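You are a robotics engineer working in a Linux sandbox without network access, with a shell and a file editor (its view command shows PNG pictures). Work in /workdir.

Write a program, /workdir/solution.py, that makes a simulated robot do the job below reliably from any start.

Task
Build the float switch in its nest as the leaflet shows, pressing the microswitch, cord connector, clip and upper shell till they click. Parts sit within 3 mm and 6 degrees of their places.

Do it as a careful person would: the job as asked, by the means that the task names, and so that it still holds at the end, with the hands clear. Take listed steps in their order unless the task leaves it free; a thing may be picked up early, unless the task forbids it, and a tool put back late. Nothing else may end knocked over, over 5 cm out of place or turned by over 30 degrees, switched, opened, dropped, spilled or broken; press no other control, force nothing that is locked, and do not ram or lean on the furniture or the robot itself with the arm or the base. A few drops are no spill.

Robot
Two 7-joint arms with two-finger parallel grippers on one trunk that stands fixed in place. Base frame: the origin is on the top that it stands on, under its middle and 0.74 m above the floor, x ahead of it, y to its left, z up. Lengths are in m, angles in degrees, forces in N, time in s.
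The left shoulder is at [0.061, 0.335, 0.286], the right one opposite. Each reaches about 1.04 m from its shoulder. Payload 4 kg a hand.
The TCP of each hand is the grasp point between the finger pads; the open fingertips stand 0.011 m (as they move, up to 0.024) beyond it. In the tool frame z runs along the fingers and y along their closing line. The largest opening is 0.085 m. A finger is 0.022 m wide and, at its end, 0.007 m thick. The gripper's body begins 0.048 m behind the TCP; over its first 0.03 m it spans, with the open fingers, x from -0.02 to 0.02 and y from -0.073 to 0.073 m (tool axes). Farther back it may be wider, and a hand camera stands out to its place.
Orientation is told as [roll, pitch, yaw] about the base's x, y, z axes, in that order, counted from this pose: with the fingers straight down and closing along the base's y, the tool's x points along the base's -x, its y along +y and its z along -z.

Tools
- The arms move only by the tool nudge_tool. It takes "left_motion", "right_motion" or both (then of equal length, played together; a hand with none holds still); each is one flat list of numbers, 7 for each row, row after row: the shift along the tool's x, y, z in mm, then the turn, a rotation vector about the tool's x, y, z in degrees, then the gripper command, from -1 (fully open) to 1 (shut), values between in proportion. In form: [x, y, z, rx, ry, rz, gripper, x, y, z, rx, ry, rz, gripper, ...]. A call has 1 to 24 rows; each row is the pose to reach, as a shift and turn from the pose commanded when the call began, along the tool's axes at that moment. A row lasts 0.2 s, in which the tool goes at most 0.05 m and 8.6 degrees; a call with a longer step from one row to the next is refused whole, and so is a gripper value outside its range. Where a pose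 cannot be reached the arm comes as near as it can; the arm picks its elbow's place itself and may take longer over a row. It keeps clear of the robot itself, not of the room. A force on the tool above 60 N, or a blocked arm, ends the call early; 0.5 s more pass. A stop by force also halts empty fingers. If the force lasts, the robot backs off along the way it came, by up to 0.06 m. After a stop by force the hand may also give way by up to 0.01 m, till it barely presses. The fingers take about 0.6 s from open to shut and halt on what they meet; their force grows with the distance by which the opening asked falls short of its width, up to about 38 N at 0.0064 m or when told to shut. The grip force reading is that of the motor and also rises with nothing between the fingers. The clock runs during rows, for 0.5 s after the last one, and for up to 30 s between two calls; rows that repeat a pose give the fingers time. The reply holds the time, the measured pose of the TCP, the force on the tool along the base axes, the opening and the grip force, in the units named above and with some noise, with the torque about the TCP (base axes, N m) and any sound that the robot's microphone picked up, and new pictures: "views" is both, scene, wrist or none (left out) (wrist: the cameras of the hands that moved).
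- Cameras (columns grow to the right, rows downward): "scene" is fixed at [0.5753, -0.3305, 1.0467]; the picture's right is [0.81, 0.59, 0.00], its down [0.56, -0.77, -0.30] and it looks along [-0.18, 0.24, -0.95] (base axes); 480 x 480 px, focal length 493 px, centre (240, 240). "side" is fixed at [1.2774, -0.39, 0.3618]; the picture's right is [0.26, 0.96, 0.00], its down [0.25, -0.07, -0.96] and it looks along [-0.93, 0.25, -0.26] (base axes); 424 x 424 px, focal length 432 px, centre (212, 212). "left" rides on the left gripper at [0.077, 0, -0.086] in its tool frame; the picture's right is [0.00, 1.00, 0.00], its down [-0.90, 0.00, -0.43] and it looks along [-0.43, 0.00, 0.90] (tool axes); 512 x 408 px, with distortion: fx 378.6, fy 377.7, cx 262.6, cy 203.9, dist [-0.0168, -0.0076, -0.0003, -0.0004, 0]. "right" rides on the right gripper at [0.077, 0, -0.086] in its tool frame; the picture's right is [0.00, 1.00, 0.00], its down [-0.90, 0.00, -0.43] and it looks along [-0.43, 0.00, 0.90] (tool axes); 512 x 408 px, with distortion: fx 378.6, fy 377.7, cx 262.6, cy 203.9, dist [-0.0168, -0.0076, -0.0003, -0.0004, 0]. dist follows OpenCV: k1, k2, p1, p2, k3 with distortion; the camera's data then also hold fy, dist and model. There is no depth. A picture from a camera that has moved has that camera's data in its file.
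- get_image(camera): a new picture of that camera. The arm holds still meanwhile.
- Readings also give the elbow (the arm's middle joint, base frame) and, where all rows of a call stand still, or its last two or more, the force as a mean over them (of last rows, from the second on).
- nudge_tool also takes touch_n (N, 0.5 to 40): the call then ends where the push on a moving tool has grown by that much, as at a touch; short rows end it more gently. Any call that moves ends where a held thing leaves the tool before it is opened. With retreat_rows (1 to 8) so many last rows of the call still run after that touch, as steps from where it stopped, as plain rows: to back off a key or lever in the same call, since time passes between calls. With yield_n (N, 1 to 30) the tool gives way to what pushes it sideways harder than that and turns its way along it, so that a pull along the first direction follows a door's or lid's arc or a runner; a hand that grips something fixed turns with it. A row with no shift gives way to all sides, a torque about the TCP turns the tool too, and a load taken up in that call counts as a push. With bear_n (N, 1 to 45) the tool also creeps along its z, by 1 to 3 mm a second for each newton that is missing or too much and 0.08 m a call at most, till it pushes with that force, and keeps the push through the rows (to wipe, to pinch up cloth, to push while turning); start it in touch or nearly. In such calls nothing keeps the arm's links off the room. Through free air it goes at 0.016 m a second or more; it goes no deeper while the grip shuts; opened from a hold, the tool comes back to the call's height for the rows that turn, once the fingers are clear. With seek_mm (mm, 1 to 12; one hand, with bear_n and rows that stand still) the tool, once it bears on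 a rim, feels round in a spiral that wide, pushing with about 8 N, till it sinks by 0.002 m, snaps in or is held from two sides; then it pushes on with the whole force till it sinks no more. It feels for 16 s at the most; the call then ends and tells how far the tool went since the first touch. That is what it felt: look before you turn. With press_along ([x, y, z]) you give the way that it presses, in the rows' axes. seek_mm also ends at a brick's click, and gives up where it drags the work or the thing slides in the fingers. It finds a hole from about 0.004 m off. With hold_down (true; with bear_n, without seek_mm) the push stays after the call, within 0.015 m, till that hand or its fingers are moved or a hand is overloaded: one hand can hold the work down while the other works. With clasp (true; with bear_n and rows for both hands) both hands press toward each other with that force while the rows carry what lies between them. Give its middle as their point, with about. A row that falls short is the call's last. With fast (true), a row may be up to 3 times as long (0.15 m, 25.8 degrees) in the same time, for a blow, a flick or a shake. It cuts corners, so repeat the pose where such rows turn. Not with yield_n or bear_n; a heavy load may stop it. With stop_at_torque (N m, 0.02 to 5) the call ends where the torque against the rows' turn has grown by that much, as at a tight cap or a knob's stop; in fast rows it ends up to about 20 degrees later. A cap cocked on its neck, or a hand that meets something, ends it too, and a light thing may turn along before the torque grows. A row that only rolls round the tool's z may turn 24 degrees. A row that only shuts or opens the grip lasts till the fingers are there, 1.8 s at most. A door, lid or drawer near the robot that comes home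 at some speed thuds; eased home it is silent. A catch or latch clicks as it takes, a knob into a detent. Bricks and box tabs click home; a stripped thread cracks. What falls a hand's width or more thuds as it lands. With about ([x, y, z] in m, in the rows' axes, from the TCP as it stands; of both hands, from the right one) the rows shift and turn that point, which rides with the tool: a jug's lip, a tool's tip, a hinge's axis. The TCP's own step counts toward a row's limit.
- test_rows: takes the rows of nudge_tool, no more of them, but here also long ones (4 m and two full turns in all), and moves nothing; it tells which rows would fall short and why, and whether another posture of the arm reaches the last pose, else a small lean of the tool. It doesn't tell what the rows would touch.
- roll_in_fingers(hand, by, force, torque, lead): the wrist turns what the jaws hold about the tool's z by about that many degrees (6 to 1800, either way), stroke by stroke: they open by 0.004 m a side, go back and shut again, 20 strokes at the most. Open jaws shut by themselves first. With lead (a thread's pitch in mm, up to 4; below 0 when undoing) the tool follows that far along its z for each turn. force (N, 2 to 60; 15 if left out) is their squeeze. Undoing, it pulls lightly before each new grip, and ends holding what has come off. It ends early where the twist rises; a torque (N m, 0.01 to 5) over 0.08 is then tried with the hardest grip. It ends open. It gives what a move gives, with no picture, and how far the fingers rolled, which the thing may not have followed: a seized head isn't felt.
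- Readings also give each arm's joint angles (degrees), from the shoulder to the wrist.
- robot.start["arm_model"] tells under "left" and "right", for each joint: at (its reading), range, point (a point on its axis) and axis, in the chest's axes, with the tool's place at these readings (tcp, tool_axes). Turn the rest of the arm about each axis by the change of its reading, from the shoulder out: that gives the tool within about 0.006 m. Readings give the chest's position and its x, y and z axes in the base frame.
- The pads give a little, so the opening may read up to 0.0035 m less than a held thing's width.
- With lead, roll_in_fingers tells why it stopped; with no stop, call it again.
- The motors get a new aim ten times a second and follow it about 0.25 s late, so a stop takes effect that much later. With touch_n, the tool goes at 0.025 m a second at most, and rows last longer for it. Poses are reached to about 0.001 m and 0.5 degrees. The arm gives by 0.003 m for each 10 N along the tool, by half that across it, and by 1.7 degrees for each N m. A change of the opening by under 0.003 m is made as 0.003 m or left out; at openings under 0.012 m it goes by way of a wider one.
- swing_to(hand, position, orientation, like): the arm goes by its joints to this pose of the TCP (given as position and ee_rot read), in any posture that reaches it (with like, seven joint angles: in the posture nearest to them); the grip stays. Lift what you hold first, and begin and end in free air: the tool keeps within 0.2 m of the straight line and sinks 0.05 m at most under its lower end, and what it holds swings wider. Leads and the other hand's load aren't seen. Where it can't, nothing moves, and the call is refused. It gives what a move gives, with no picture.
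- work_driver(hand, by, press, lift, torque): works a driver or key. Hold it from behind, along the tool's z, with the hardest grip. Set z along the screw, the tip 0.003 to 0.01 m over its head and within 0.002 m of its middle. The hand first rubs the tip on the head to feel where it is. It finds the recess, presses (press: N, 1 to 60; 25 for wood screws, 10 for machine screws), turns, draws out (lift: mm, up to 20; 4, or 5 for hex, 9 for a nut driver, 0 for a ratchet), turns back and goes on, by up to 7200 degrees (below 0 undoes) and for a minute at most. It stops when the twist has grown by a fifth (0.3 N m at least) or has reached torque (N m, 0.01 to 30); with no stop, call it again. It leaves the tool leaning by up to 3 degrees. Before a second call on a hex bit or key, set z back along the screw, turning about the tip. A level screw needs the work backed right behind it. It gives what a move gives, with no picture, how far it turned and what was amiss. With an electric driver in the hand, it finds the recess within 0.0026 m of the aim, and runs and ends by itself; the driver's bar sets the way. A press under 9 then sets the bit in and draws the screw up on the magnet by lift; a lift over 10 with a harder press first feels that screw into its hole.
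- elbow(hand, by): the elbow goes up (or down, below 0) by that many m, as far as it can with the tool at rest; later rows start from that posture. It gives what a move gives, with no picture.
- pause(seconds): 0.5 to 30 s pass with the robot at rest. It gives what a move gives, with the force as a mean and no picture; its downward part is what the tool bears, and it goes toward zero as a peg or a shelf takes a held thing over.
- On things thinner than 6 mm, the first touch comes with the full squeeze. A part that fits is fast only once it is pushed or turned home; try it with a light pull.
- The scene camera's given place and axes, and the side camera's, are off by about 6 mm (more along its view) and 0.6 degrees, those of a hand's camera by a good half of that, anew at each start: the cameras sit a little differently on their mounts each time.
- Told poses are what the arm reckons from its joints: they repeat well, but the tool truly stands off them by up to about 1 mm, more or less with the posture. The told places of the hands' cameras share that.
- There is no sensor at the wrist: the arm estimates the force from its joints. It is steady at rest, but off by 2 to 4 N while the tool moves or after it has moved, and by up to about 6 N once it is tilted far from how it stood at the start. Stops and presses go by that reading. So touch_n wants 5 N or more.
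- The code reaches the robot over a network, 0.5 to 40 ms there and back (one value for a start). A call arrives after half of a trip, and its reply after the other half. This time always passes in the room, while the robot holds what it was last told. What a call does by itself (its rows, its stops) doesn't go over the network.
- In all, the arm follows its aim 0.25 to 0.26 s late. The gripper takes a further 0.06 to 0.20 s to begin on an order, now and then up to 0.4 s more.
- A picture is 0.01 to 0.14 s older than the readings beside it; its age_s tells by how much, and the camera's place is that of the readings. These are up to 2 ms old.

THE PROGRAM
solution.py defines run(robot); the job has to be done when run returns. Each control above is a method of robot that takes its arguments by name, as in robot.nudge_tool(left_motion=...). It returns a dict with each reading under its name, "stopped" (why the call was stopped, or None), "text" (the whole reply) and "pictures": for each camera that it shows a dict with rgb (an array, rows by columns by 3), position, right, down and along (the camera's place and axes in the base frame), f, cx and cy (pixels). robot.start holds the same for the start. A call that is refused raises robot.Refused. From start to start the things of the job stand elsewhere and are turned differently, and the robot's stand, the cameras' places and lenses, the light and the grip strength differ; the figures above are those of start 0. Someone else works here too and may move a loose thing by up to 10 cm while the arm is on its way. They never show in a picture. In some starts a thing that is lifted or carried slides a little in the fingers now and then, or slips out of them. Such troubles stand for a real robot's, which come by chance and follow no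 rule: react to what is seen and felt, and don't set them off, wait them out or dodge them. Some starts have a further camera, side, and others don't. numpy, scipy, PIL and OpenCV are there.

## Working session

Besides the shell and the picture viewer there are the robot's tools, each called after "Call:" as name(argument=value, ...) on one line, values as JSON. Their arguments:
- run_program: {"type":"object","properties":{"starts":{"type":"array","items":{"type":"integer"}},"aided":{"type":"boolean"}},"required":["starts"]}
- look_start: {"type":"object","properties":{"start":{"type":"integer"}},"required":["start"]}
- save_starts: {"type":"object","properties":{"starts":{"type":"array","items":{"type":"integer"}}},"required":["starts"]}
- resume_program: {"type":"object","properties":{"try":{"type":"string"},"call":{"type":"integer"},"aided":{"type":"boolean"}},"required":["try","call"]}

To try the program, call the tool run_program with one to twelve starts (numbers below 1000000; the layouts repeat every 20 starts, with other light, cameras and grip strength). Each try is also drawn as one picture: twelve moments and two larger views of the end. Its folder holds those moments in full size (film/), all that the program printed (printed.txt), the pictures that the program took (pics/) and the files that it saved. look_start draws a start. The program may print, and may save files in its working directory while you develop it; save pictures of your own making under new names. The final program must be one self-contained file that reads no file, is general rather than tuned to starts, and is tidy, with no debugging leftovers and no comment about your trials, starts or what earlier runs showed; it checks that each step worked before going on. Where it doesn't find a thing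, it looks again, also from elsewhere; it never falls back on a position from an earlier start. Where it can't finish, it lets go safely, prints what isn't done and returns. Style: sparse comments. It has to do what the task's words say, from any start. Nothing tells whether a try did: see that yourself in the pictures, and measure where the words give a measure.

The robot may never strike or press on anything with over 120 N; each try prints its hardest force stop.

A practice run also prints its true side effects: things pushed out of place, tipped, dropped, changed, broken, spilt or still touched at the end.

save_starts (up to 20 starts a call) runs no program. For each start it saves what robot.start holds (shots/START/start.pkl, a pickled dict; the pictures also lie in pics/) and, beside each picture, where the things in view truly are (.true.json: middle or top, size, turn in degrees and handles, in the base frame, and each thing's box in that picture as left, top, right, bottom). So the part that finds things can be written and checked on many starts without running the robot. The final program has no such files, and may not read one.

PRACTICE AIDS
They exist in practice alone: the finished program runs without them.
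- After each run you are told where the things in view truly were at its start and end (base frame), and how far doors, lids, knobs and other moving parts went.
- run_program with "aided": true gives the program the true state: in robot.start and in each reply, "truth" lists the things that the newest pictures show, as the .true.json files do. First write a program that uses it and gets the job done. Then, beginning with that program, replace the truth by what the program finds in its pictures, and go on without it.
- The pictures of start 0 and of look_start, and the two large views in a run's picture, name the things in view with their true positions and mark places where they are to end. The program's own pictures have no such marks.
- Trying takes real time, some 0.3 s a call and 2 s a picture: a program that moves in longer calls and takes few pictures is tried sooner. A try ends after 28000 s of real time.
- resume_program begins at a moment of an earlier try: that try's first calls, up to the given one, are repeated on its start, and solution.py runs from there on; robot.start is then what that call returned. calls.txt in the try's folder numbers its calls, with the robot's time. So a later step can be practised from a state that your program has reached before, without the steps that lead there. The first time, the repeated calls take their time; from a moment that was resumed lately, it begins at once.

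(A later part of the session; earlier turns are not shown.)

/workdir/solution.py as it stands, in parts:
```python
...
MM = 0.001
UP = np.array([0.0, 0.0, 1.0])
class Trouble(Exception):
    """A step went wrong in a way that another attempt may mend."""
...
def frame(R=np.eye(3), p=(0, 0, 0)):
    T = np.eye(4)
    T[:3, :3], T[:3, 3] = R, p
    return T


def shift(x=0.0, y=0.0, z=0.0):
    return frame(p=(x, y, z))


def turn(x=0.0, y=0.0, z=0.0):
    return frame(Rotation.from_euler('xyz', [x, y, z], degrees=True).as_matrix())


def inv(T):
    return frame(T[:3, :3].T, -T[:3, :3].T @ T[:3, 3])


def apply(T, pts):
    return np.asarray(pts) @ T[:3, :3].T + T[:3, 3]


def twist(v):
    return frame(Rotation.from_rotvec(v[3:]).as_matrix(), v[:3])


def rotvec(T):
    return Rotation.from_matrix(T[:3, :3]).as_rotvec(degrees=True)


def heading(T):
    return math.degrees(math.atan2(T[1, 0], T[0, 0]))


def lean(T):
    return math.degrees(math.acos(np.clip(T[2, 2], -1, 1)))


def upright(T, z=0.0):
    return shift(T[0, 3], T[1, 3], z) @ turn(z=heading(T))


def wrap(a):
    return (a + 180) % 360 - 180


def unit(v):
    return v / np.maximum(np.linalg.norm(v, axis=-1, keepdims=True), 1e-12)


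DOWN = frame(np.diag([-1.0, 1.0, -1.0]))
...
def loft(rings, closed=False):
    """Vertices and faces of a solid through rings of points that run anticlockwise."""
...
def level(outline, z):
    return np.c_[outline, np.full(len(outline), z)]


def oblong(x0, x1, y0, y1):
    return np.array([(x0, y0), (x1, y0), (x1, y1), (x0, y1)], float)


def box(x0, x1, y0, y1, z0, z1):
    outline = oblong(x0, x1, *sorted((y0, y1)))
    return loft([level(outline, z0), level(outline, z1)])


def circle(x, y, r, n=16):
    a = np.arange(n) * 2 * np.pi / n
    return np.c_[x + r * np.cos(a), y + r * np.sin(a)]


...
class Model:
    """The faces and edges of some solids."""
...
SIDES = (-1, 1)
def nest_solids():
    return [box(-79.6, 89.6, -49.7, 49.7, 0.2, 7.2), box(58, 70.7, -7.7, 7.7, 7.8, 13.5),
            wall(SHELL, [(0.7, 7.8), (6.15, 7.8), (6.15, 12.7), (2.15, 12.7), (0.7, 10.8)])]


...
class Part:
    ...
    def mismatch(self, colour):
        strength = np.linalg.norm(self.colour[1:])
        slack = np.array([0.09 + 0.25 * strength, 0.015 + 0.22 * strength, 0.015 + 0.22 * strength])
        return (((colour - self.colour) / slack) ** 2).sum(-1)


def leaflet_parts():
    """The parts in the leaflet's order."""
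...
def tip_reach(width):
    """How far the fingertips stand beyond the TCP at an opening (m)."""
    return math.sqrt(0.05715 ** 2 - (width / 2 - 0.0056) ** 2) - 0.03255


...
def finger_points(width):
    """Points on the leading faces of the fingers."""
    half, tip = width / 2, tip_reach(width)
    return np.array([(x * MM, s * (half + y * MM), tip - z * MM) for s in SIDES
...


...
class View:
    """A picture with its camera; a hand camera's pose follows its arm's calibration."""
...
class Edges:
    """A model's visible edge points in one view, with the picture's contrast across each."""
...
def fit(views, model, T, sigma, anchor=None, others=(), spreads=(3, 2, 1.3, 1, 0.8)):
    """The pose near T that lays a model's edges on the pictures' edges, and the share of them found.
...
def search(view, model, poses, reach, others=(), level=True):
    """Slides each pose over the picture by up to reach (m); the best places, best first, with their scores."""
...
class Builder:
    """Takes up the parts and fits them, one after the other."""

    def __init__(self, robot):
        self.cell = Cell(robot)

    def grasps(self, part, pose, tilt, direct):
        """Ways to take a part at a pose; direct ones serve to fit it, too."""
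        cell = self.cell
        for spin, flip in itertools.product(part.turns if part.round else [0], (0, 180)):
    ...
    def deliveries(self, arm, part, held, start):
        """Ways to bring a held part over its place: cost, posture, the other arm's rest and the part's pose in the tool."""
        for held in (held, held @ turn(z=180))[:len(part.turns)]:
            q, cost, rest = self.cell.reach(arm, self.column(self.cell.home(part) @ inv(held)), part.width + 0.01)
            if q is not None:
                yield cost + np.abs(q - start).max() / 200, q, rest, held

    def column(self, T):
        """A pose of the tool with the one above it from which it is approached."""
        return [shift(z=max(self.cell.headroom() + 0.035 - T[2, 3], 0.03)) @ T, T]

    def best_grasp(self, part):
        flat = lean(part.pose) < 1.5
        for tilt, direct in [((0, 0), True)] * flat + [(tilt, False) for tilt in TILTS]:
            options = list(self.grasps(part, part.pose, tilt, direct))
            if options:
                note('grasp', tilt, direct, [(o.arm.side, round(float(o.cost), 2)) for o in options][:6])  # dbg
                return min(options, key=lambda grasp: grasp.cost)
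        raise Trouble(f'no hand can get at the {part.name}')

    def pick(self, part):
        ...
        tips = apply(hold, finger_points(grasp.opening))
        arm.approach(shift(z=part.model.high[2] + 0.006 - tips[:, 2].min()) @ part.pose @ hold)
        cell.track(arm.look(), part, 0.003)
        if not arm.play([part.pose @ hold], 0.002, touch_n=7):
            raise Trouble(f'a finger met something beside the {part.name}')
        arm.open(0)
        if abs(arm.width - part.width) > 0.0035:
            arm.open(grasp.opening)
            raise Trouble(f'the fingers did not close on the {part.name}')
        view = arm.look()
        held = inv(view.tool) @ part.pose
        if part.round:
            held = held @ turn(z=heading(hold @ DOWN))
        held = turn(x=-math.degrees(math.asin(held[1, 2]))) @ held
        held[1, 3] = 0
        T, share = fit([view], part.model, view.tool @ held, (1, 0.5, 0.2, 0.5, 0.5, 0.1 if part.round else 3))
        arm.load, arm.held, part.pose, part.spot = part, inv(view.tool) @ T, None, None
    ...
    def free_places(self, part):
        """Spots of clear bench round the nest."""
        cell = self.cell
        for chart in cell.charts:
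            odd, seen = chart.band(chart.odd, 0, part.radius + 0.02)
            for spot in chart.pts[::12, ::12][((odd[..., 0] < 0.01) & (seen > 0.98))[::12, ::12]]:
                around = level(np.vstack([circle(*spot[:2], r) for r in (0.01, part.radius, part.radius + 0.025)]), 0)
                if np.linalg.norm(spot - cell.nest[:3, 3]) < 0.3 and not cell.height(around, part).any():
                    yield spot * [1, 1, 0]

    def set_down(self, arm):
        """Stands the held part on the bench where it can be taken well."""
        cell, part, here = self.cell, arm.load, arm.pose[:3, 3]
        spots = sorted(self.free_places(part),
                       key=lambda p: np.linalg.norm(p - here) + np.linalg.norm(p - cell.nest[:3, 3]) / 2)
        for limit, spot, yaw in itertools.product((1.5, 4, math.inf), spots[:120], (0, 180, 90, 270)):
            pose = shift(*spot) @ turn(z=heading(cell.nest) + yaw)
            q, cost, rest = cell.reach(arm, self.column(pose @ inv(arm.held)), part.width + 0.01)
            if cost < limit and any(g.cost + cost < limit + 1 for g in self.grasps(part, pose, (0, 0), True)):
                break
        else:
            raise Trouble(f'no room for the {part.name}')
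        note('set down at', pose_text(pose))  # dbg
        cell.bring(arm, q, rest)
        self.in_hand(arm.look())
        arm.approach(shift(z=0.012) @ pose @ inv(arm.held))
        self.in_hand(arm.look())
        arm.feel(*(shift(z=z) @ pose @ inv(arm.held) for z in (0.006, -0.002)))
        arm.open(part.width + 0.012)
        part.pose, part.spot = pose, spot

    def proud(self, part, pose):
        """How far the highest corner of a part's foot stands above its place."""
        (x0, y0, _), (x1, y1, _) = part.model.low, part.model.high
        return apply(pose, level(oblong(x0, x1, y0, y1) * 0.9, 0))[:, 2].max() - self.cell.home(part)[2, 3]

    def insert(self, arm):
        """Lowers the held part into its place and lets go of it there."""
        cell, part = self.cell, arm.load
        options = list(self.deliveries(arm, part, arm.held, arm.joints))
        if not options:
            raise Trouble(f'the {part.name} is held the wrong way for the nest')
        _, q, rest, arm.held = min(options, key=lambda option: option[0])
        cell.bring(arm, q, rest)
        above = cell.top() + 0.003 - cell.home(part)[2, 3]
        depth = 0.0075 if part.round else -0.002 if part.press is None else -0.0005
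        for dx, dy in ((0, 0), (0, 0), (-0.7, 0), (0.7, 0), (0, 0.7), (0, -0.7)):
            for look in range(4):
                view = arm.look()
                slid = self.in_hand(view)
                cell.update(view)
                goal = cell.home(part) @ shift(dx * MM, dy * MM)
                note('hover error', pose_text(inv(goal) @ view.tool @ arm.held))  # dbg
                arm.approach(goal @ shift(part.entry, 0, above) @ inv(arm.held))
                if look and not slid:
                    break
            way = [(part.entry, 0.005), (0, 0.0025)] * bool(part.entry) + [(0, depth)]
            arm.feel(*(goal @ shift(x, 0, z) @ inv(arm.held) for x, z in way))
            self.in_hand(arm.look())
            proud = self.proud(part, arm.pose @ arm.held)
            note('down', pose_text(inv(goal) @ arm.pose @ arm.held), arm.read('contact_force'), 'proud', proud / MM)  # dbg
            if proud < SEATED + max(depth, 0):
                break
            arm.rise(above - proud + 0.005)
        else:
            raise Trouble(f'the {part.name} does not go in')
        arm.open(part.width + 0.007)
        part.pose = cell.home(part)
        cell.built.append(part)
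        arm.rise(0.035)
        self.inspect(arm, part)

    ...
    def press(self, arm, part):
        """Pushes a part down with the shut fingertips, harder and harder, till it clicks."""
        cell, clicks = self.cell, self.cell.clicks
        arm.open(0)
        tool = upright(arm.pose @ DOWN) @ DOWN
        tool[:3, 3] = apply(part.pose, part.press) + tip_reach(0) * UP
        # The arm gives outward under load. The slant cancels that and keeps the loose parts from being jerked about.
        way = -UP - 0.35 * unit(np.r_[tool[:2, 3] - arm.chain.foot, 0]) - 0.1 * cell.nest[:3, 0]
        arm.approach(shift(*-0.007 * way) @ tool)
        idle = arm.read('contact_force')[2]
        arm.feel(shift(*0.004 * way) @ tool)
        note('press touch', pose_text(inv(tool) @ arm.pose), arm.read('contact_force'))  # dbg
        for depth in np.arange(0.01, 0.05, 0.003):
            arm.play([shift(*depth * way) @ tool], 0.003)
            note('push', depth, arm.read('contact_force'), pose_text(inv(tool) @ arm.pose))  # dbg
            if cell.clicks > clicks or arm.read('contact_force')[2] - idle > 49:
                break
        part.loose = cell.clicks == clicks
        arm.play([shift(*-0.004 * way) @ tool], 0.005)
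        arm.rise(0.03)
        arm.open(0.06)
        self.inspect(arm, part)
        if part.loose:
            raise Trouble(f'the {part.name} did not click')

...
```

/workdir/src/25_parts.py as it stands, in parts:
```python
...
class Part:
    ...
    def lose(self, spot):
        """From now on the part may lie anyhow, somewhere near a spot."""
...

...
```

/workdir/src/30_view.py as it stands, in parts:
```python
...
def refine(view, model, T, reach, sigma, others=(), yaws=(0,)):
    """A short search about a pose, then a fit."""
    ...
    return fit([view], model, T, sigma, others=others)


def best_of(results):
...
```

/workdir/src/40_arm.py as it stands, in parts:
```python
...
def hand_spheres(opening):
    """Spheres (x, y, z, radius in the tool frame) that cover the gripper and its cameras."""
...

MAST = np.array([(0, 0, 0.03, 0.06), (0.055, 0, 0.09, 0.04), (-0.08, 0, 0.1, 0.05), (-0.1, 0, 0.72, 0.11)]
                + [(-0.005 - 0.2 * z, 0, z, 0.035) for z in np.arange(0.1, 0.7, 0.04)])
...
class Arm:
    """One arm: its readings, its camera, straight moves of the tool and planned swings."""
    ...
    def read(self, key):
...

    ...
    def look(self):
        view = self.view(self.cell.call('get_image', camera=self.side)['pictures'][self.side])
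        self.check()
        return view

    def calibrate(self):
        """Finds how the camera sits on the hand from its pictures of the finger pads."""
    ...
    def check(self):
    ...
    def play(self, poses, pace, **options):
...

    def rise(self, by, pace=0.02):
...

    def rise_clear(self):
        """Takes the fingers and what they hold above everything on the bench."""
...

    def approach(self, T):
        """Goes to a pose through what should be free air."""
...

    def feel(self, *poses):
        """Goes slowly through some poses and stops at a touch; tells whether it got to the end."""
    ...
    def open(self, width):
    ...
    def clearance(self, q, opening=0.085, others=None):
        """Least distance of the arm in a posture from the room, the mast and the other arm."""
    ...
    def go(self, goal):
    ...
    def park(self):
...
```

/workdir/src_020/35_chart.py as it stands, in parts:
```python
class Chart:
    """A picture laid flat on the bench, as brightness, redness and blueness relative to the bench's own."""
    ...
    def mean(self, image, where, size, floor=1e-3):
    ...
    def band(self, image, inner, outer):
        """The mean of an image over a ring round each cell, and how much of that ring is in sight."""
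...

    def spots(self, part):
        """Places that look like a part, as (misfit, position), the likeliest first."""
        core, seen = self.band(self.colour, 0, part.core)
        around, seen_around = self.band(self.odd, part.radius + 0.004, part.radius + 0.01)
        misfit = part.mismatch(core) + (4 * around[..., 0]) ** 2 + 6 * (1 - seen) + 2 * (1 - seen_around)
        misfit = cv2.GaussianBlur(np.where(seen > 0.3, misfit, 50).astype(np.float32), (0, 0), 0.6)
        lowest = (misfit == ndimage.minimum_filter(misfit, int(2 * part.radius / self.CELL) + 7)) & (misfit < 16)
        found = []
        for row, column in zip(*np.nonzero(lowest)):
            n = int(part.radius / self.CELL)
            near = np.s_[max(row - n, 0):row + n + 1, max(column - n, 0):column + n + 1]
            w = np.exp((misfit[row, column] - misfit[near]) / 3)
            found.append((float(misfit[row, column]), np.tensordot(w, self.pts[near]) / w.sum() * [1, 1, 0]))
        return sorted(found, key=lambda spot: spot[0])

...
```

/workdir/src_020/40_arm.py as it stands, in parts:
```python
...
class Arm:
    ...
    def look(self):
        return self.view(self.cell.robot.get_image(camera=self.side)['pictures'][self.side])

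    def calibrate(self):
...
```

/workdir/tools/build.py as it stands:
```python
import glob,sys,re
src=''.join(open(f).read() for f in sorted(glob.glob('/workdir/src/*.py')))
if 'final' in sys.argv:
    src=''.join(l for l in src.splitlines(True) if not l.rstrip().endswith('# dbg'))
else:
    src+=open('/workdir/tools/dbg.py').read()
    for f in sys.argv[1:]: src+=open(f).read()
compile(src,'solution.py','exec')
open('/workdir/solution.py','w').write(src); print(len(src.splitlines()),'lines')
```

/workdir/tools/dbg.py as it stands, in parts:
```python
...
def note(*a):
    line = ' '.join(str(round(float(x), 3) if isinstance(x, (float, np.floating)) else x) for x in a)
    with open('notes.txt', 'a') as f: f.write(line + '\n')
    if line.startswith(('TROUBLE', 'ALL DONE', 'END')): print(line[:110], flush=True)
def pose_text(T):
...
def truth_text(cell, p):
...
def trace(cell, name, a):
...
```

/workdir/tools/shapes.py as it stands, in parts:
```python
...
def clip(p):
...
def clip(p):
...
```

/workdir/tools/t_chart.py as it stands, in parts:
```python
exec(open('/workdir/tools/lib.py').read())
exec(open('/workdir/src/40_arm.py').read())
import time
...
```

```bash
cd /workdir && python3 - <<'E'
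def sub(f,a,b,n=1):
    s=open(f).read(); assert s.count(a)>=1,(f,a); open(f,'w').write(s.replace(a,b) if n==0 else s.replace(a,b,n))
f='src/40_arm.py'
sub(f,"""        view = self.view(self.cell.call('get_image', camera=self.side)['pictures'][self.side])
        self.check()
        return view
""","""        return self.view(self.cell.robot.get_image(camera=self.side)['pictures'][self.side])
""")
E
cat > src/50_cell.py <<'E'
# ---------------------------------------------------------------- the bench and what is on it

NEST = Model(nest_solids())
BOLTS = Model([loft([level(circle(x, y, 5, 6), z) for z in (7, 12)]) for x in (-71, 81) for y in (-41, 41)])
SEAT = shift(z=0.008)
SHEET = Model([box(-215, 215, -3, 300, -1, 0)])
SHEET_SLOPE = 63.2
AHEAD = shift(0.35, -0.15)
LOOKOUTS = ((0, 0), (0.22, 0.08), (-0.22, 0.08), (0.2, -0.2), (-0.2, -0.2), (0, 0.1), (0, -0.15))
FLAT, LEANING = (4, 4, 0.5, 0.1, 0.1, 8), (2, 2, 2, 3, 3, 3)


def on_bench(pose):
    return lean(pose) < 1.5 and pose[2, 3] < 0.003


class Relief:
    """How high some triangles stand over each millimetre of the bench, with a margin round them."""
    CORNER, SIZE = np.array([-0.5, -1.0]), 1700

    def __init__(self, faces):
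        heights, tops = np.zeros((self.SIZE, self.SIZE), np.float32), faces[..., 2].max(1)
        for k in np.argsort(tops):
            cv2.fillConvexPoly(heights, self.cells(faces[k]), float(tops[k]))
        self.heights = cv2.dilate(heights, cv2.getStructuringElement(cv2.MORPH_ELLIPSE, (5, 5)))

    def cells(self, pts):
        return np.clip(np.round((pts[:, :2] - self.CORNER) / MM), 0, self.SIZE - 1).astype(np.int32)

    def under(self, pts):
        column, row = self.cells(pts).T
        return self.heights[row, column]

    def room(self, pts):
        """The least height of some points over it."""
        return (pts[:, 2] - self.under(pts)).min()


class Cell:
    """The robot, and where the nest, the leaflet and the parts were last seen."""

    def __init__(self, robot):
        self.robot, self.last, self.clicks = robot, robot.start, 0
        self.arms = [Arm(self, 'right'), Arm(self, 'left')]
        self.parts, self.built = leaflet_parts(), []
        self.nest = self.leaflet = self.scene_fix = self.charts = None

    def call(self, name, **arguments):
        self.last = getattr(self.robot, name)(**arguments)
        trace(self, name, arguments)  # dbg
        self.clicks += sum(line.count('snap') + line.count('click')
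                           for line in self.last['text'].splitlines() if line.startswith('heard'))
        return self.last

    def room_gap(self, spheres):
        """Least distance of spheres from the leaflet and the wall behind it."""
        z, radius = spheres[:, 2], spheres[:, 3]
        if self.leaflet is None:
            return (z - radius - 0.24).min()
        across, depth, _ = apply(inv(self.leaflet), spheres[:, :3]).T
        slope = math.radians(SHEET_SLOPE)
        sheet = np.max([z * math.cos(slope) - depth * math.sin(slope), z - 0.27, np.abs(across) - 0.22], axis=0)
        back = self.nest[:2, 1] * np.sign(self.nest[:2, 1] @ self.leaflet[:2, 1])
        wall = max(self.leaflet[:2, 3] @ back + 0.2, *(arm.chain.foot @ back + 0.11 for arm in self.arms))
        return (np.minimum(sheet, wall - spheres[:, :2] @ back) - radius).min()

    def relief(self, leave):
        """The nest and all parts but one."""
        faces = [NEST.faces(self.nest), BOLTS.faces(self.nest)]
        for part in self.parts:
            if part is not leave and part.pose is not None:
                faces.append(part.model.faces(part.pose))
            elif part is not leave and part.spot is not None:
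                drum = loft([level(circle(0, 0, 0.7 * part.radius / MM), z) for z in (0, part.model.high[2] / MM)])
                faces.append(Model([drum]).faces(shift(*part.spot)))
        return Relief(np.vstack(faces))

    def top(self):
        """The height of what is built."""
        return max([NEST.high[2]] + [part.pose[2, 3] + part.model.high[2] for part in self.built])

    def headroom(self):
        """The height at which the fingers and their load pass over everything."""
        return max(self.top(), 0.029) + 0.025 + 0.025 * any(part.astray for part in self.parts)

    def body(self, viewer=None):
        """Spheres over the robot, but for the arm that holds the camera."""
        spheres = [MAST[:-1]]
        for arm in self.arms:
            spheres += arm.chain.spheres(arm.joints, arm.width)[:1 if arm is viewer else 3]
        return np.vstack(spheres)

    def covers(self, leave=None):
        """The faces of the nest and of what is built in it."""
        return [NEST.faces(self.nest)] + [part.model.faces(part.pose) for part in self.built if part is not leave]

    def chart(self, view):
        fixed = [] if self.leaflet is None else [SHEET.faces(self.leaflet @ turn(x=SHEET_SLOPE)), *self.covers()]
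        return Chart(view, self.body(view.arm) if view.body is None else view.body, fixed)

    def reach(self, arm, poses, opening):
        """A posture for the first of some poses, its cost, and where the other arm is to rest."""
        other = arm.other
        rests = ([other.joints] if other.pose[2, 3] > 0.5 else []) + other.rests()
        for k, rest in enumerate(rests):
            if other.clearance(rest, others=arm.rests()[0]) > 0.01:
                q, cost = arm.posture(poses, opening, others=rest)
                if q is not None:
                    return q, cost + 0.3 * k, rest
                if cost is None:
                    break
        return None, math.inf, None

    def bring(self, arm, q, rest):
        if np.abs(arm.other.joints - rest)[:6].max() > 2:
            if arm.other.clearance(rest) < 0.01:
                arm.park()
            arm.other.go(rest)
        arm.go(q)
        if not arm.calibrated:
            arm.calibrate()

    def look_at(self, spot, height=0.07, after=None):
        """A hand camera's picture of a place, by the arm that gets there most easily; after a view, from another side."""
        options = []
        for arm in [after.arm] if after else self.arms:
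            out = unit(np.r_[spot[:2] - arm.chain.foot, 0])
            for extra, back, tilt in ((0, 0, 0), (0, 0.04, 8), (0.03, 0.07, 20), (0.06, -0.06, -15), (0.08, 0.12, 32)):
                tip = shift(*spot * [1, 1, 0] - back * out + (height + extra) * UP)
                lean_out = twist(np.r_[0, 0, 0, math.radians(tilt) * np.cross(out, UP)])
                found = []
                for yaw in heading(arm.pose @ DOWN) + (np.arange(90, 271, 45) if after else np.arange(0, 360, 45)):
                    T = tip @ lean_out @ turn(z=yaw) @ DOWN @ shift(0.4 * (height - 0.07), 0, -0.02)
                    q, cost, rest = self.reach(arm, [T], 0.07)
                    if q is not None:
                        travel = np.abs(q - arm.joints).max() / 90 + 0.5 * (arm.other.pose[2, 3] < 0.5)
                        found.append((cost + travel + abs(tilt) / 4, arm, q, rest))
                options += found
                if found:
                    break
        if not options:
            raise Trouble('no hand camera can get there')
        _, arm, q, rest = min(options, key=lambda option: option[0])
        self.bring(arm, q, rest)
        if arm.width < 0.03:
            arm.open(0.06)
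        return arm.look()

    def overviews(self):
        """Pictures of the bench: the scene camera's, then a hand camera's from high over one place after another."""
        for arm in self.arms:
            arm.park()
        view = View(self.robot.get_image(camera='scene')['pictures']['scene'])
        view.told, view.body = self.scene_fix @ view.told, self.body()
        yield view
        for x, y in LOOKOUTS:
            try:
                view = self.look_at(apply(AHEAD if self.nest is None else self.nest, (x, y, 0)), 0.3)
            except Trouble:
                continue
            view.body = self.body(view.arm)
            yield view

    def survey(self):
        """Finds the nest, the leaflet and the parts."""
        for arm in self.arms:
            if arm.pose[2, 3] < 0.35:
                arm.rise(0.36 - arm.pose[2, 3], pace=0.03)
        self.nest = self.leaflet = None
        self.scene_fix, views = np.eye(4), []
        for view in self.overviews():
            views.append(view)
            chart = self.chart(view)
            if self.nest is None:
                rough, score = chart.nest()
                note('nest', pose_text(rough), score)  # dbg
                if score < 0.62:
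                    continue
                self.nest, by_scene = rough, view.arm is None
            leaflet, score = chart.leaflet(self.nest)
            note('leaflet', pose_text(leaflet), score)  # dbg
            if score > 0.5:
                self.leaflet = leaflet
                if self.measure_nest():
                    break
                self.nest = self.leaflet = None
        else:
            raise Trouble('the nest and the leaflet are not to be seen')
        if by_scene:
            self.scene_fix = shift(*(self.nest - rough)[:2, 3])
            views[0].told = self.scene_fix @ views[0].told
        if view.arm is None:
            self.leaflet = self.scene_fix @ self.leaflet
        self.charts = [self.chart(view) for view in views]
        for part in self.parts:
            spots = sorted((spot for chart in self.charts for spot in chart.spots(part)), key=lambda spot: spot[0])
            part.spot = next((spot for misfit, spot in spots if misfit < 2), None)
            note('spot', part.name, part.spot, [round(m, 1) for m, _ in spots[:3]])  # dbg

    def measure_nest(self):
        """Takes a close look at the nest; tells whether it is there."""
        view, found = self.look_at(self.nest[:3, 3], 0.1), []
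        for way in (0, 180):
            _, T = search(view, NEST, [self.nest @ turn(z=way + a) for a in range(-6, 7, 2)], 0.03)[0]
            found.append(refine(view, NEST, T, 0.015, (4, 4, 1, 0.1, 0.1, 2), yaws=range(-4, 5, 2)))
        self.nest, share = best_of(found)
        note('nest', pose_text(self.nest), share, [round(s, 2) for _, s in found])  # dbg
        return share > 0.45

    def home(self, part):
        """Where a part belongs, going by the built part that it sits in."""
        shell, cage, home = self.parts[0], self.parts[3], self.nest @ SEAT @ part.place
        base = cage if part.name in ('striker', 'steel ball', 'clip') else shell
        return home if part is base else upright(base.pose @ inv(base.place) @ part.place, home[2, 3])

    def in_place(self, part, pose):
        """Whether a pose is a part's place, or just above it."""
        off = min((inv(self.home(part)) @ pose @ turn(z=a) for a in part.turns), key=lambda T: abs(heading(T)))
        square = part.round or np.linalg.norm(rotvec(off)) < 4.5
        return square and np.linalg.norm(off[:2, 3]) < 0.0024 and -0.002 < off[2, 3] < 0.0035

    def update(self, view):
        """Measures the nest again, and the shell and the cage, which have some play."""
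        load = view.arm.load
        hand = [load.part.model.faces(view.tool @ load.pose)] if load else []
        sigma, others = (1.5, 1.5, 0.7, 0.05, 0.05, 0.5), self.covers()[1:] + hand
        nest, share = best_of([fit([view], NEST, self.nest, sigma, others=others),
                               refine(view, NEST, self.nest, 0.006, sigma, others, yaws=(-1, 0, 1))])
        text = 'nest moved %s %.2f' % (pose_text(inv(self.nest) @ nest), share)  # dbg
        moved = upright(nest, nest[2, 3]) @ inv(self.nest) if share > 0.4 else np.eye(4)
        self.nest = moved @ self.nest
        for part in self.built:
            part.pose = moved @ part.pose
        for k, part in enumerate(self.built):
            if part.name in ('lower shell', 'ball cage'):
                T, share = fit([view], part.model, part.pose, (0.7, 0.7, 0.1, 0.05, 0.05, 0.7),
                               others=self.covers(part) + hand, spreads=(2, 1.5, 1, 0.8))
                text += ' / %s %s %.2f' % (part.name, pose_text(inv(self.home(part)) @ T), share)  # dbg
                if share > 0.42:
                    moved = upright(T, part.pose[2, 3]) @ inv(part.pose)
                    for later in self.built[k:]:
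                        later.pose = moved @ later.pose
        note(text)  # dbg

    def track(self, view, part, reach):
        """Measures a part again that should be where it was."""
        flat = on_bench(part.pose)
        T, share = refine(view, part.model, part.pose, reach, FLAT if flat else LEANING, [] if flat else self.covers())
        note('track', pose_text(T), share)  # dbg
        if share < 0.25:
            raise Trouble(f'the {part.name} is no longer there')
        part.pose = frame(part.pose[:3, :3], T[:3, 3]) if part.round else T

    def recognise(self, view, chart, part, spot):
        """The pose of a part that stands on the bench within 2 cm of a spot, or None."""
        yaws = [0] if part.round else range(0, 360 // len(part.turns), 8)
        found = []
        for _, T in search(view, part.model, [shift(*spot[:2]) @ turn(z=yaw) for yaw in yaws], 0.02):
            if len(found) < 4 and all(abs(wrap(heading(T) - heading(tried))) > 20 for tried, _ in found):
                found.append(refine(view, part.model, T, 0.006, FLAT, yaws=(0, -4, 4)))
        T, share = best_of(found)
        misfit = chart.mismatch(part, apply(T, part.model.middle))
        note('recognise', part.name, share, pose_text(T), 'colour', misfit)  # dbg
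        return None if share < 0.3 or misfit > 1e9 else shift(*T[:3, 3]) if part.round else T

    def places(self, part):
        """Where to look for a part: where it was, then wherever a fresh overview shows something like it."""
        if part.spot is not None:
            yield part.spot
        for limit in (2.5, 6):
            for view in self.overviews():
                yield from [spot for misfit, spot in self.chart(view).spots(part)[:3] if misfit < limit]
            part.astray = True
            yield self.nest[:3, 3]

    def find(self, part):
        """Measures where a part lies, and the parts that stand close by."""
        part.pose = None
        for spot in self.places(part):
            view = self.look_at(spot, 0.1 if part.astray else 0.07)
            chart = self.chart(view)
            if part.astray:
                poses = [self.recognise_astray(view, part)]
            else:
                poses = (self.recognise(view, chart, part, s) for s in [s for _, s in chart.spots(part)[:2]] + [spot])
            part.pose = next((T for T in poses if T is not None), None)
            if part.pose is not None:
                part.spot = apply(part.pose, part.model.middle) * [1, 1, 0]
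                for other in self.parts:
                    if other is not part and other not in self.built:
                        self.notice(view, chart, other, part)
                return
        raise Trouble(f'the {part.name} is nowhere to be seen')

    def notice(self, view, chart, other, part):
        for misfit, spot in chart.spots(other)[:1]:
            if misfit < 3 and part.radius < np.linalg.norm(spot - part.spot) < part.radius + other.radius + 0.04:
                T = self.recognise(view, chart, other, spot)
                if T is not None:
                    other.pose, other.spot = T, T[:3, 3]

    def recognise_astray(self, view, part):
        chart = self.chart(view)
        for _, spot in chart.spots(part)[:2]:
            T = self.recognise(view, chart, part, spot)
            if T is not None:
                return T


E
cat > src/60_build.py <<'E'
# ---------------------------------------------------------------- handling

# The fingers come down a stand's z and close along its y. Lie is how the part is to be set down; None means fitted.
Grip = collections.namedtuple('Grip', 'pose stand width top height limit tilt lie')
Grasp = collections.namedtuple('Grasp', 'cost arm posture rest grip hold opening')
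TILTS = sorted(itertools.product(range(-32, 33, 8), range(-18, 19, 6)), key=lambda t: abs(t[0]) + 2.5 * abs(t[1]))
SEATED = 0.003
STEPS = 14


class Load:
    """A part in the fingers, with its pose in the tool."""

    def __init__(self, part, grip, pose):
        self.part, self.width, self.lie, self.pose, self.skew = part, grip.width, grip.lie, pose, np.eye(4)
        self.pads = shift(z=tip_reach(grip.width) - 0.004)

    def measure(self, view, guesses, others=()):
        """The pose as a picture alone has it, and the share of the edges found."""
        sigma = (2, 0.3, 2, 0.3, 0.1 if self.part.round else 5, 0.7)
        T, share = best_of(fit([view], self.part.model, view.tool @ T, sigma, view.tool @ self.pads, others) for T in guesses)
        return inv(view.tool) @ T, share

    def follow(self, view, others):
        """Measures it again, with the skew of the first such measurement taken out; tells whether it has slid."""
        model, was = self.part.model, self.skew @ self.pose
        _, kept = fit([view], model, view.tool @ was, (0.1,) * 6, others=others, spreads=(1, 1))
        swung = [view.tool @ self.pads @ turn(y=a) @ inv(self.pads) @ was for a in ([0] if self.part.round else range(-32, 33, 4))]
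        _, guess = search(view, model, swung, 0.008, others, level=False)[0]
        now, share = self.measure(view, [was, inv(view.tool) @ guess], others)
        moved = np.percentile(np.abs(np.r_[0, Edges(view, model, view.tool @ was, 0).moved(view.tool @ now)]), 90)
        note('in hand', pose_text(inv(was) @ now), 'kept', kept, 'free', share, 'px', moved, view.arm.width)  # dbg
        slid = share > max(kept / 0.75, 0.3) and moved > 1.2
        if slid:
            note('SLID', pose_text(inv(was) @ now), 'kept', kept, 'free', share, 'px', moved, truth_text(view.arm.cell, self.part))  # dbg
            self.pose = inv(self.skew) @ now
        return slid


def stand_in(part, across, up):
    """A frame under a part's middle with y and z along two directions in it, and the part's width and height there."""
    R = frame(np.array([np.cross(across, up), across, up]).T)
    pts = apply(inv(R), part.model.vertices)
    low, high = pts.min(0), pts.max(0)
    return R @ shift(*(low + high)[:2] / 2, low[2]), *(high - low)[1:]


def grips(part, pose):
    """Groups of grips on a part, the best group first."""
    poses = [pose @ turn(z=spin) for spin in (part.turns if part.round else [0])]
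    usual, sky = (shift(part.grip_x), part.width, part.model.high[2]), pose[2, :3]
    if on_bench(pose):
        yield [Grip(T, *usual, part.grip_z, part.grip_limit, (0, 0), None) for T in poses]
    if lean(pose) < 35:
        for tilt in TILTS:
            yield [Grip(T, *usual, 0.004, part.grip_limit, tilt, np.eye(4)) for T in poses]
        ways = [] if part.round else [(axis, UP) for axis in np.eye(3)[:2]]
    else:
        axis = np.cross(sky, UP) if lean(pose) < 150 else np.cross(sky, [0, 1, 0] if part.radius < 0.035 else [1, 0, 0])
        ways = [(unit(axis), sky), (np.cross(unit(axis), sky), sky)]
        stand, width, top = stand_in(part, *ways[0])
        for by in (lean(pose) if lean(pose) < 100 else lean(pose) - 90) - np.array([0, 12, 24]):
            yield [Grip(pose, stand, width, top, 0.001, top / 2, (tilt, 0), inv(stand @ turn(y=by)))
                   for tilt in range(0, 61, 6) if abs(by - tilt) <= 60]
    for tilt in TILTS:
        stands = [stand_in(part, *way) for way in ways]
        yield [Grip(pose, stand, width, top, 0.001, top - 0.003, tilt, inv(stand)) for stand, width, top in stands if width < 0.07]


class Builder:
    """Takes up the parts and fits them, one after the other."""

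    def __init__(self, robot):
        self.cell, self.shunned = Cell(robot), []

    def holds(self, grip, relief):
        """The tool's poses in a grip's stand that keep the hand off everything else, with an opening and a cost."""
        reach, stand = tip_reach(grip.width), grip.pose @ grip.stand
        for flip in (0, 180):
            for spare, along in ((0.016, 0), (0.008, 0), (0.008, -0.004), (0.008, 0.004)):
                hold = shift(along, 0, grip.height) @ turn(x=grip.tilt[1], y=grip.tilt[0]) @ turn(z=flip) @ DOWN @ shift(z=-reach)
                hand = np.vstack([finger_points(grip.width), finger_points(grip.width + spare), HAND_POINTS])
                hold = shift(z=max(0, 0.001 - relief.room(apply(stand @ hold, hand)))) @ hold
                pads = apply(hold, [(x, s * grip.width / 2, reach) for s in SIDES for x in (-0.006, 0.006)])
                if pads[:, 2].reshape(2, 2).min(1).max() <= grip.limit:
                    if grip.lie is None or np.ptp(apply(grip.lie @ grip.stand @ hold, [(0, 0, 0)])[:, 2]) > -1:
                        yield hold, grip.width + spare, 0.5 * (spare < 0.016) + 0.5 * (along != 0)
                    break

    def grasps(self, part, group, relief):
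        cell = self.cell
        for grip in group:
            for (hold, opening, cost), arm in itertools.product(self.holds(grip, relief), cell.arms):
                q, strain, rest = cell.reach(arm, self.column(grip.pose @ grip.stand @ hold), opening)
                if q is None:
                    continue
                cost += strain + np.abs(q - arm.joints).max() / 200
                if grip.lie is None:
                    cost += min([end[0] for end in self.deliveries(arm, part, inv(grip.stand @ hold), q)], default=math.inf)
                else:
                    set_down = grip.lie @ grip.stand @ hold
                    tips, hand = (apply(set_down, pts)[:, 2].min() for pts in (finger_points(grip.width), HAND_POINTS))
                    cost += math.inf if hand < tips + 0.004 else 0
                if cost < math.inf:
                    yield Grasp(cost, arm, q, rest, grip, hold, opening)

    def deliveries(self, arm, part, held, start):
        """Ways to bring a held part over its place: cost, posture, the other arm's rest and the part's pose in the tool."""
        for held in (held, held @ turn(z=180))[:len(part.turns)]:
            q, cost, rest = self.cell.reach(arm, self.column(self.cell.home(part) @ inv(held)), part.width + 0.01)
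            if q is not None:
                yield cost + np.abs(q - start).max() / 200, q, rest, held

    def column(self, T):
        """A pose of the tool with the one above it from which it is approached."""
        return [shift(z=max(self.cell.headroom() + 0.035 - T[2, 3], 0.03)) @ T, T]

    def choose_grasp(self, part):
        """The best grasp; after each miss, the next best."""
        relief = self.cell.relief(part)
        ranked = (grasp for group in grips(part, part.pose)
                  for grasp in sorted(self.grasps(part, group, relief), key=lambda grasp: grasp.cost))
        options = list(itertools.islice(ranked, part.misses + 1))
        if not options:
            part.lose(part.spot)
            raise Trouble(f'no hand can get at the {part.name}')
        return options[-1]

    def pick(self, part):
        """Lifts a part from where it was found; gives the arm."""
        cell = self.cell
        _, arm, posture, rest, grip, hold, opening = self.choose_grasp(part)
        note('grasp', grip.tilt, grip.lie is None, arm.side, 'width', grip.width, 'lie', None if grip.lie is None else lean(grip.lie))  # dbg
        part.pose = grip.pose
        cell.bring(arm, posture, rest)
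        arm.open(opening)
        cell.track(arm.look(), part, 0.006)
        above = grip.top + 0.006 - apply(hold, finger_points(opening))[:, 2].min()
        arm.approach(part.pose @ grip.stand @ shift(z=above) @ hold)
        cell.track(arm.look(), part, 0.003)
        free = arm.play([part.pose @ grip.stand @ hold], 0.002, touch_n=7)
        if free:
            arm.open(0)
        if not free or abs(arm.width - grip.width) > (0.0035 if grip.lie is None else 0.006):
            arm.open(opening)
            part.lose(part.spot)
            part.misses += 1
            raise Trouble(f'the fingers did not close on the {part.name}')
        view = arm.look()
        stand = inv(view.tool) @ part.pose @ grip.stand
        stand = turn(x=-math.degrees(math.asin(stand[1, 2]))) @ stand
        stand[1, 3] = 0
        T, share = fit([view], part.model, view.tool @ stand @ inv(grip.stand), (1, 0.5, 0.2, 0.5, 0.5, 0.1 if part.round else 3),
                       view.tool @ stand, cell.covers())
        load = arm.load = Load(part, grip._replace(width=arm.width), inv(view.tool) @ T)
        load.skew = load.measure(view, [load.pose], cell.covers())[0] @ inv(load.pose)
        note('gripped', pose_text(T), share, 'width', arm.width, 'in hand', pose_text(grip.stand @ hold @ load.pose))  # dbg
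        part.pose = part.spot = None
        arm.rise_clear()
        part.astray = False
        self.watch(arm)
        return arm

    def watch(self, arm):
        """Looks at the held part; tells whether it has slid."""
        return arm.load.follow(arm.look(), self.cell.covers())

    def free_places(self, part, relief):
        """Spots of clear bench round the nest."""
        cell = self.cell
        for chart in cell.charts:
            odd, seen = chart.band(chart.odd, 0, part.radius + 0.02)
            for spot in chart.pts[::12, ::12][((odd[..., 0] < 0.01) & (seen > 0.98))[::12, ::12]] * [1, 1, 0]:
                around = level(np.vstack([circle(*spot[:2], r) for r in np.linspace(0.01, part.radius + 0.025, 5)]), 0)
                if (np.linalg.norm(spot - cell.nest[:3, 3]) < 0.3 and not relief.under(around).any()
                        and all(np.linalg.norm(spot - bad) > 0.06 for bad in self.shunned)):
                    yield spot

    def resting_place(self, arm):
        """A pose on the bench from which the held part can be taken well, and the way there."""
        cell, load, part = self.cell, arm.load, arm.load.part
        relief, lie = cell.relief(part), np.eye(4) if load.lie is None else load.lie
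        lie = shift(z=-apply(lie, part.model.vertices)[:, 2].min()) @ lie
        spots = sorted(self.free_places(part, relief),
                       key=lambda p: np.linalg.norm(p - arm.pose[:3, 3]) + np.linalg.norm(p - cell.nest[:3, 3]) / 2)
        for limit, spot, yaw in itertools.product((1.5, 4, math.inf), spots[:120], (0, 180, 90, 270)):
            pose = shift(*spot) @ turn(z=heading(cell.nest) + yaw) @ lie
            q, cost, rest = cell.reach(arm, self.column(pose @ inv(load.pose)), load.width + 0.01)
            if cost < limit and relief.room(apply(pose @ inv(load.pose), HAND_POINTS)) > 0:
                if limit > 4 or any(g.cost + cost < limit + 1 for g in self.grasps(part, next(grips(part, pose)), relief)):
                    return pose, q, rest
        raise Trouble(f'no room for the {part.name}')

    def set_down(self, arm):
        """Puts the held part on the bench."""
        cell, load, part = self.cell, arm.load, arm.load.part
        pose, q, rest = self.resting_place(arm)
        note('set down at', pose_text(pose))  # dbg
        spot = apply(pose, part.model.middle) * [1, 1, 0]
        self.shunned.append(spot)
        cell.bring(arm, q, rest)
        self.watch(arm)
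        tips = max(0, -apply(pose @ inv(load.pose), finger_points(load.width))[:, 2].min())
        arm.approach(shift(z=tips + 0.012) @ pose @ inv(load.pose))
        self.watch(arm)
        arm.feel(*(shift(z=z) @ pose @ inv(load.pose) for z in (tips + 0.006, -0.002)))
        if (arm.pose @ load.pose - pose)[2, 3] > tips + 0.005:
            raise Trouble(f'something lies under the {part.name}')
        self.shunned.pop()
        arm.open(load.width + 0.012)
        part.spot, part.astray = spot, not on_bench(pose)

    def proud(self, part, pose):
        """How far the highest corner of a part's foot stands above its place."""
        (x0, y0, _), (x1, y1, _) = part.model.low, part.model.high
        return apply(pose, level(oblong(x0, x1, y0, y1) * 0.9, 0))[:, 2].max() - self.cell.home(part)[2, 3]

    def insert(self, arm):
        """Lowers the held part into its place and lets go of it there."""
        cell, load, part = self.cell, arm.load, arm.load.part
        options = list(self.deliveries(arm, part, load.pose, arm.joints))
        if not options:
            raise Trouble(f'the {part.name} is held the wrong way for the nest')
        _, q, rest, load.pose = min(options, key=lambda option: option[0])
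        cell.bring(arm, q, rest)
        above = cell.top() + 0.003 - cell.home(part)[2, 3]
        depth = 0.0075 if part.round else -0.002 if part.press is None else -0.0005
        for dx, dy in ((0, 0), (0, 0), (-0.7, 0), (0.7, 0), (0, 0.7), (0, -0.7)):
            for look in range(4):
                view = arm.look()
                slid = load.follow(view, cell.covers())
                cell.update(view)
                goal = cell.home(part) @ shift(dx * MM, dy * MM)
                note('hover error', pose_text(inv(goal) @ view.tool @ load.pose))  # dbg
                arm.approach(goal @ shift(part.entry, 0, above) @ inv(load.pose))
                if look and not slid:
                    break
            way, clicks = [(part.entry, 0.005), (0, 0.0025)] * bool(part.entry) + [(0, depth)], cell.clicks
            arm.feel(*(goal @ shift(x, 0, z) @ inv(load.pose) for x, z in way))
            self.watch(arm)
            proud = self.proud(part, arm.pose @ load.pose)
            note('down', pose_text(inv(goal) @ arm.pose @ load.pose), arm.read('contact_force'), 'proud', proud / MM)  # dbg
            part.loose &= cell.clicks == clicks
            if proud < SEATED + max(depth, 0) or cell.clicks > clicks:
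                break
            arm.rise(above - proud + 0.005)
        else:
            part.misses += 1
            raise Trouble(f'the {part.name} does not go in')
        arm.open(load.width + 0.007)
        part.pose = cell.home(part)
        cell.built.append(part)
        arm.rise(0.035)
        self.inspect(arm, part)

    def sits(self, view, part):
        cell = self.cell
        cell.update(view)
        T, share = fit([view], part.model, part.pose, (1.5, 1.5, 1.5, 2, 2, 2), others=cell.covers(part))
        note('built', part.name, pose_text(inv(cell.home(part)) @ T), share, truth_text(cell, part))  # dbg
        return share > (0.3 if part.round else 0.42) and cell.in_place(part, T)

    def inspect(self, arm, part):
        """Checks that a part sits in its place, if need be from a second side."""
        cell, view = self.cell, arm.look()
        if not self.sits(view, part) and not self.sits(cell.look_at(part.pose[:3, 3], cell.top() + 0.04, after=view), part):
            cell.built.remove(part)
            part.lose(part.pose[:3, 3])
            raise Trouble(f'the {part.name} does not sit in its place')

    def press(self, arm, part):
        """Pushes a part down with the shut fingertips, harder and harder, till it clicks."""
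        cell, clicks = self.cell, self.cell.clicks
        arm.open(0)
        tool = upright(arm.pose @ DOWN) @ DOWN
        tool[:3, 3] = apply(part.pose, part.press) + tip_reach(0) * UP
        # The arm gives outward under load. The slant cancels that and keeps the loose parts from being jerked about.
        way = -UP - 0.35 * unit(np.r_[tool[:2, 3] - arm.chain.foot, 0]) - 0.1 * cell.nest[:3, 0]
        arm.approach(shift(*-0.007 * way) @ tool)
        idle = arm.read('contact_force')[2]
        try:
            arm.feel(shift(*0.004 * way) @ tool)
            note('press touch', pose_text(inv(tool) @ arm.pose), arm.read('contact_force'))  # dbg
            for depth in np.arange(0.01, 0.05, 0.003):
                if cell.clicks > clicks or arm.read('contact_force')[2] - idle > 50:
                    break
                arm.play([shift(*depth * way) @ tool], 0.003)
                note('push', depth, arm.read('contact_force'), pose_text(inv(tool) @ arm.pose))  # dbg
            arm.play([shift(*-0.004 * way) @ tool], 0.005)
        finally:
            part.loose = cell.clicks == clicks
        arm.rise(0.03)
        arm.open(0.06)
        if part.loose:
            self.inspect(arm, part)
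            cell.built.remove(part)
            part.spot, part.astray = part.pose[:3, 3] * [1, 1, 0], True
            note('TROUBLE no click', part.name)  # dbg
            self.set_down(self.pick(part))
        else:
            self.sits(arm.look(), part)  # dbg

    def step(self, part):
        """Takes a part one step toward being fitted, from whatever state things are in."""
        cell = self.cell
        holder = next((arm for arm in cell.arms if arm.load), None)
        if holder:
            self.set_down(holder)
        elif part in cell.built:
            view = cell.look_at(part.pose[:3, 3], cell.top() + 0.04)
            self.inspect(view.arm, part)
            self.press(view.arm, part)
        else:
            cell.find(part)
            if cell.in_place(part, part.pose):
                part.pose, part.astray = cell.home(part), False
                cell.built.append(part)
                return
            arm = self.pick(part)
            if arm.load.lie is not None:
                return self.set_down(arm)
            self.insert(arm)
            if part.loose:
                self.press(arm, part)

    def undone(self):
        return [part for part in self.cell.parts if part.loose or part not in self.cell.built]

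    def attempt(self, action, *arguments):
        try:
            action(*arguments)
            return True
        except (Trouble, self.cell.robot.Refused) as trouble:
            note('TROUBLE', trouble, self.cell.last['time'], len(self.cell.robot.log))  # dbg
            print(f'Trouble: {trouble}')
            return False

    def let_go(self, arm):
        """Lowers what the hand holds till it touches, and opens."""
        arm.feel(shift(z=0.01 - arm.pose[2, 3]) @ arm.aim)
        arm.open(arm.load.width + 0.012)

    def withdraw(self):
        for arm in self.cell.arms:
            if arm.load and not self.attempt(self.set_down, arm) and arm.load:
                self.attempt(self.let_go, arm)
        for arm in sorted(self.cell.arms, key=lambda arm: arm.pose[2, 3]):
            self.attempt(arm.park)

    def run(self):
        steps = collections.Counter()
        if self.attempt(self.cell.survey) or self.attempt(self.cell.survey):
            while self.undone() and steps[part := self.undone()[0]] < STEPS:
                note('=====', part.name, self.cell.last['time'], len(self.cell.robot.log))  # dbg
                steps[part] += 1
                self.attempt(self.step, part)
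        self.withdraw()
        if self.undone():
            print('Not done:', ', '.join(part.name for part in self.undone()))
        else:
            print('The float switch is built.')
            note('ALL DONE')  # dbg


def run(robot):
    Builder(robot).run()


E
python3 - <<'E'
def sub(f,a,b,n=1):
    s=open(f).read(); assert s.count(a)>=1,(f,a); open(f,'w').write(s.replace(a,b) if n==0 else s.replace(a,b,n))
f='/workdir/src/60_build.py'
sub(f,"""                    if grip.lie is None or np.ptp(apply(grip.lie @ grip.stand @ hold, [(0, 0, 0)])[:, 2]) > -1:
                        yield hold, grip.width + spare, 0.5 * (spare < 0.016) + 0.5 * (along != 0)
""","""                    yield hold, grip.width + spare, 0.5 * (spare < 0.016) + 0.5 * (along != 0)
""")
f='/workdir/src/40_arm.py'
sub(f,"""MAST = np.array(""","""HAND_POINTS = np.vstack([sphere[:3] + sphere[3] * unit(np.array(list(itertools.product((-1, 0, 1), repeat=3))))
                         for sphere in hand_spheres(0)[:7]])
MAST = np.array(""")
f='/workdir/src/35_chart.py'
sub(f,"""    def spots(self, part):""","""    def mismatch(self, part, spot):
        \"\"\"How far the colour at a spot is from a part's.\"\"\"
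        near = self.known & (np.linalg.norm(self.pts[..., :2] - spot[:2], axis=2) < part.core)
        return float(part.mismatch(self.colour[near].mean(0))) if near.any() else math.inf

    def spots(self, part):""")
sub('/workdir/tools/dbg.py',"if line.startswith(('TROUBLE', 'ALL DONE', 'END'))","if line.startswith(('TROUBLE no click', 'END'))")
E
cat > tools/replay.py <<'E'
# replay.py rundir : runs solution.py against the logged replies, as far as the calls agree; notes go to /tmp/replay/notes.txt
import sys,os,pickle,runpy,shutil
d=sys.argv[1]; start,log=pickle.load(open('/workdir/runs/'+d+'/log.pkl','rb'))
out='/tmp/replay/'+d; shutil.rmtree(out,ignore_errors=True); os.makedirs(out); os.chdir(out)
class R:
    class Refused(Exception): pass
    def __init__(s): s.start=start; s.i=0
    def __getattr__(s,k):
        def f(**a):
            if s.i>=len(log): raise SystemExit('log ended')
            k0,a0,o=log[s.i]
            if k0!=k or a0.get('camera')!=a.get('camera') or a0.get('hand')!=a.get('hand'): raise SystemExit('diverged at %d: %s / %s'%(s.i,k0,k))
            s.i+=1; return o
        return f
runpy.run_path('/workdir/solution.py')['run'](R())
E
python3 tools/build.py && time python3 tools/replay.py 021_start17; cut -c1-200 /tmp/replay/021_start17/notes.txt | tail -40
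```

```text
1689 lines
END sim time 18.6 calls 14 real 1
nest (414.0 -111.7 0.0 | 0.0 0.0 0.0) 0.824
leaflet (418.0 148.3 0.0 | 0.0 0.0 -9.0) 0.791
mount left [0.3238 0.6415 0.8373] [0.062  0.0501 0.2061] 0.665
mount left [0.3636 0.6157 1.0577] [0.0458 0.0099 0.1489] 0.661
mount left [0.4121 0.7085 0.9891] [ 0.1162 -0.002   0.1748] 0.655
mount left [0.4705 0.6217 1.482 ] [-0.0299 -0.031   0.1963] 0.631
END sim time 18.6 calls 14 real 1diverged at 14: get_image / nudge_tool

real	0m1.918s
user	0m1.870s
sys	0m0.185s
```

```bash
cd /workdir && sed -i 's/if arm.width < 0.03:/if arm.width < 0.02:/' src/50_cell.py && python3 tools/build.py && time python3 tools/replay.py 021_start17; cut -c1-200 /tmp/replay/021_start17/notes.txt | tail -40
```

```text
1689 lines
END sim time 68.6 calls 50 real 5
spot cord connector [ 0.331  -0.2655  0.    ] [0.3, 3.0, 5.9]
spot ball cage [ 0.227  -0.0375  0.    ] [0.1, 2.1, 2.2]
spot striker [0.2433 0.037  0.    ] [0.4]
spot steel ball [ 0.5974 -0.1365  0.    ] [0.8, 2.4, 2.9]
spot clip None [5.3]
spot upper shell [0.4831 0.0344 0.    ] [0.1]
===== lower shell 18.6 15
NOTE resync (3.0 -1.2 0.5 | -0.2 0.0 0.0)
recognise lower shell 0.727 (235.6 -215.6 -0.3 | 0.0 0.0 -152.9) colour 0.362
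grasp (0, 0) True left width 0.052 lie None
track (235.6 -215.8 -0.0 | 0.0 -0.0 -153.1) 0.719
track (235.7 -215.5 0.3 | 0.0 -0.1 -153.1) 0.729
gripped (235.4 -215.8 0.3 | 0.3 -0.4 -153.0) 0.7 width 0.052 in hand (0.1 0.1 0.1 | 0.1 -0.1 0.3)
in hand (-0.1 -0.0 -0.3 | -0.0 0.3 0.0) kept 0.703 free 0.708 px 0.282 0.052
NOTE resync (-2.6 -0.4 0.1 | -0.1 -0.1 0.0)
in hand (-0.3 0.0 -0.5 | -0.1 0.5 -0.0) kept 0.672 free 0.704 px 0.581 0.052
nest moved (0.1 -0.2 0.8 | -0.0 -0.0 -0.1) 0.85
hover error (-2.8 0.7 52.8 | -0.2 0.0 0.1)
NOTE resync (-2.4 0.1 1.4 | -0.2 -0.1 0.0)
in hand (-0.0 0.0 0.0 | -0.1 -0.1 -0.0) kept 0.66 free 0.662 px 0.203 0.052
nest moved (-0.0 0.1 -0.5 | 0.0 -0.0 -0.0) 0.83
hover error (-2.3 -0.2 7.9 | -0.1 0.1 0.0)
NOTE resync (-2.2 0.4 0.5 | -0.2 -0.1 0.0)
in hand (0.0 0.0 0.2 | -0.1 -0.3 -0.0) kept 0.646 free 0.655 px 0.317 0.052
down (-0.1 0.1 0.2 | 0.0 -0.1 0.1) [-0.3  2.1  3.7] proud 0.326
NOTE resync (-1.8 0.3 -0.3 | 0.1 0.1 0.0)
nest moved (-0.3 0.0 -0.4 | 0.0 -0.0 0.1) 0.85 / lower shell (-0.3 0.0 0.0 | -0.0 0.0 -0.0) 0.67
built lower shell (-0.0 -0.1 0.9 | -0.4 -0.8 -0.1) 0.699 TRUE c(0.3 0.1 9.2) yaw 0 tilt 0 z [0.008, 0.025]
===== microswitch 51.7 37
NOTE resync (-3.4 1.4 -0.1 | -0.0 0.1 -0.1)
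recognise microswitch 0.714 (188.9 20.4 -0.1 | 0.0 0.0 31.7) colour 0.049
recognise ball cage 0.744 (227.9 -37.4 0.2 | 0.0 -0.0 173.7) colour 0.24
recognise striker 0.715 (245.6 37.1 -0.0 | 0.0 -0.0 38.7) colour 1.471
grasp (0, 0) True left width 0.028 lie None
track (188.8 20.7 -0.2 | 0.0 0.0 31.6) 0.731
track (188.3 20.5 -0.4 | 0.0 0.0 31.8) 0.698
gripped (187.7 20.6 -0.4 | -0.1 -0.2 32.1) 0.629 width 0.028 in hand (-0.3 -0.0 -0.5 | 0.0 -0.2 0.4)
NOTE resync (0.0 -0.3 4.0 | -0.1 0.0 0.2)
in hand (-0.5 -0.0 -0.5 | -0.0 0.1 -0.0) kept 0.662 free 0.682 px 0.34 0.028
END sim time 68.6 calls 50 real 5diverged at 50: swing_to / nudge_tool

real	0m5.794s
user	0m8.430s
sys	0m0.159s
```

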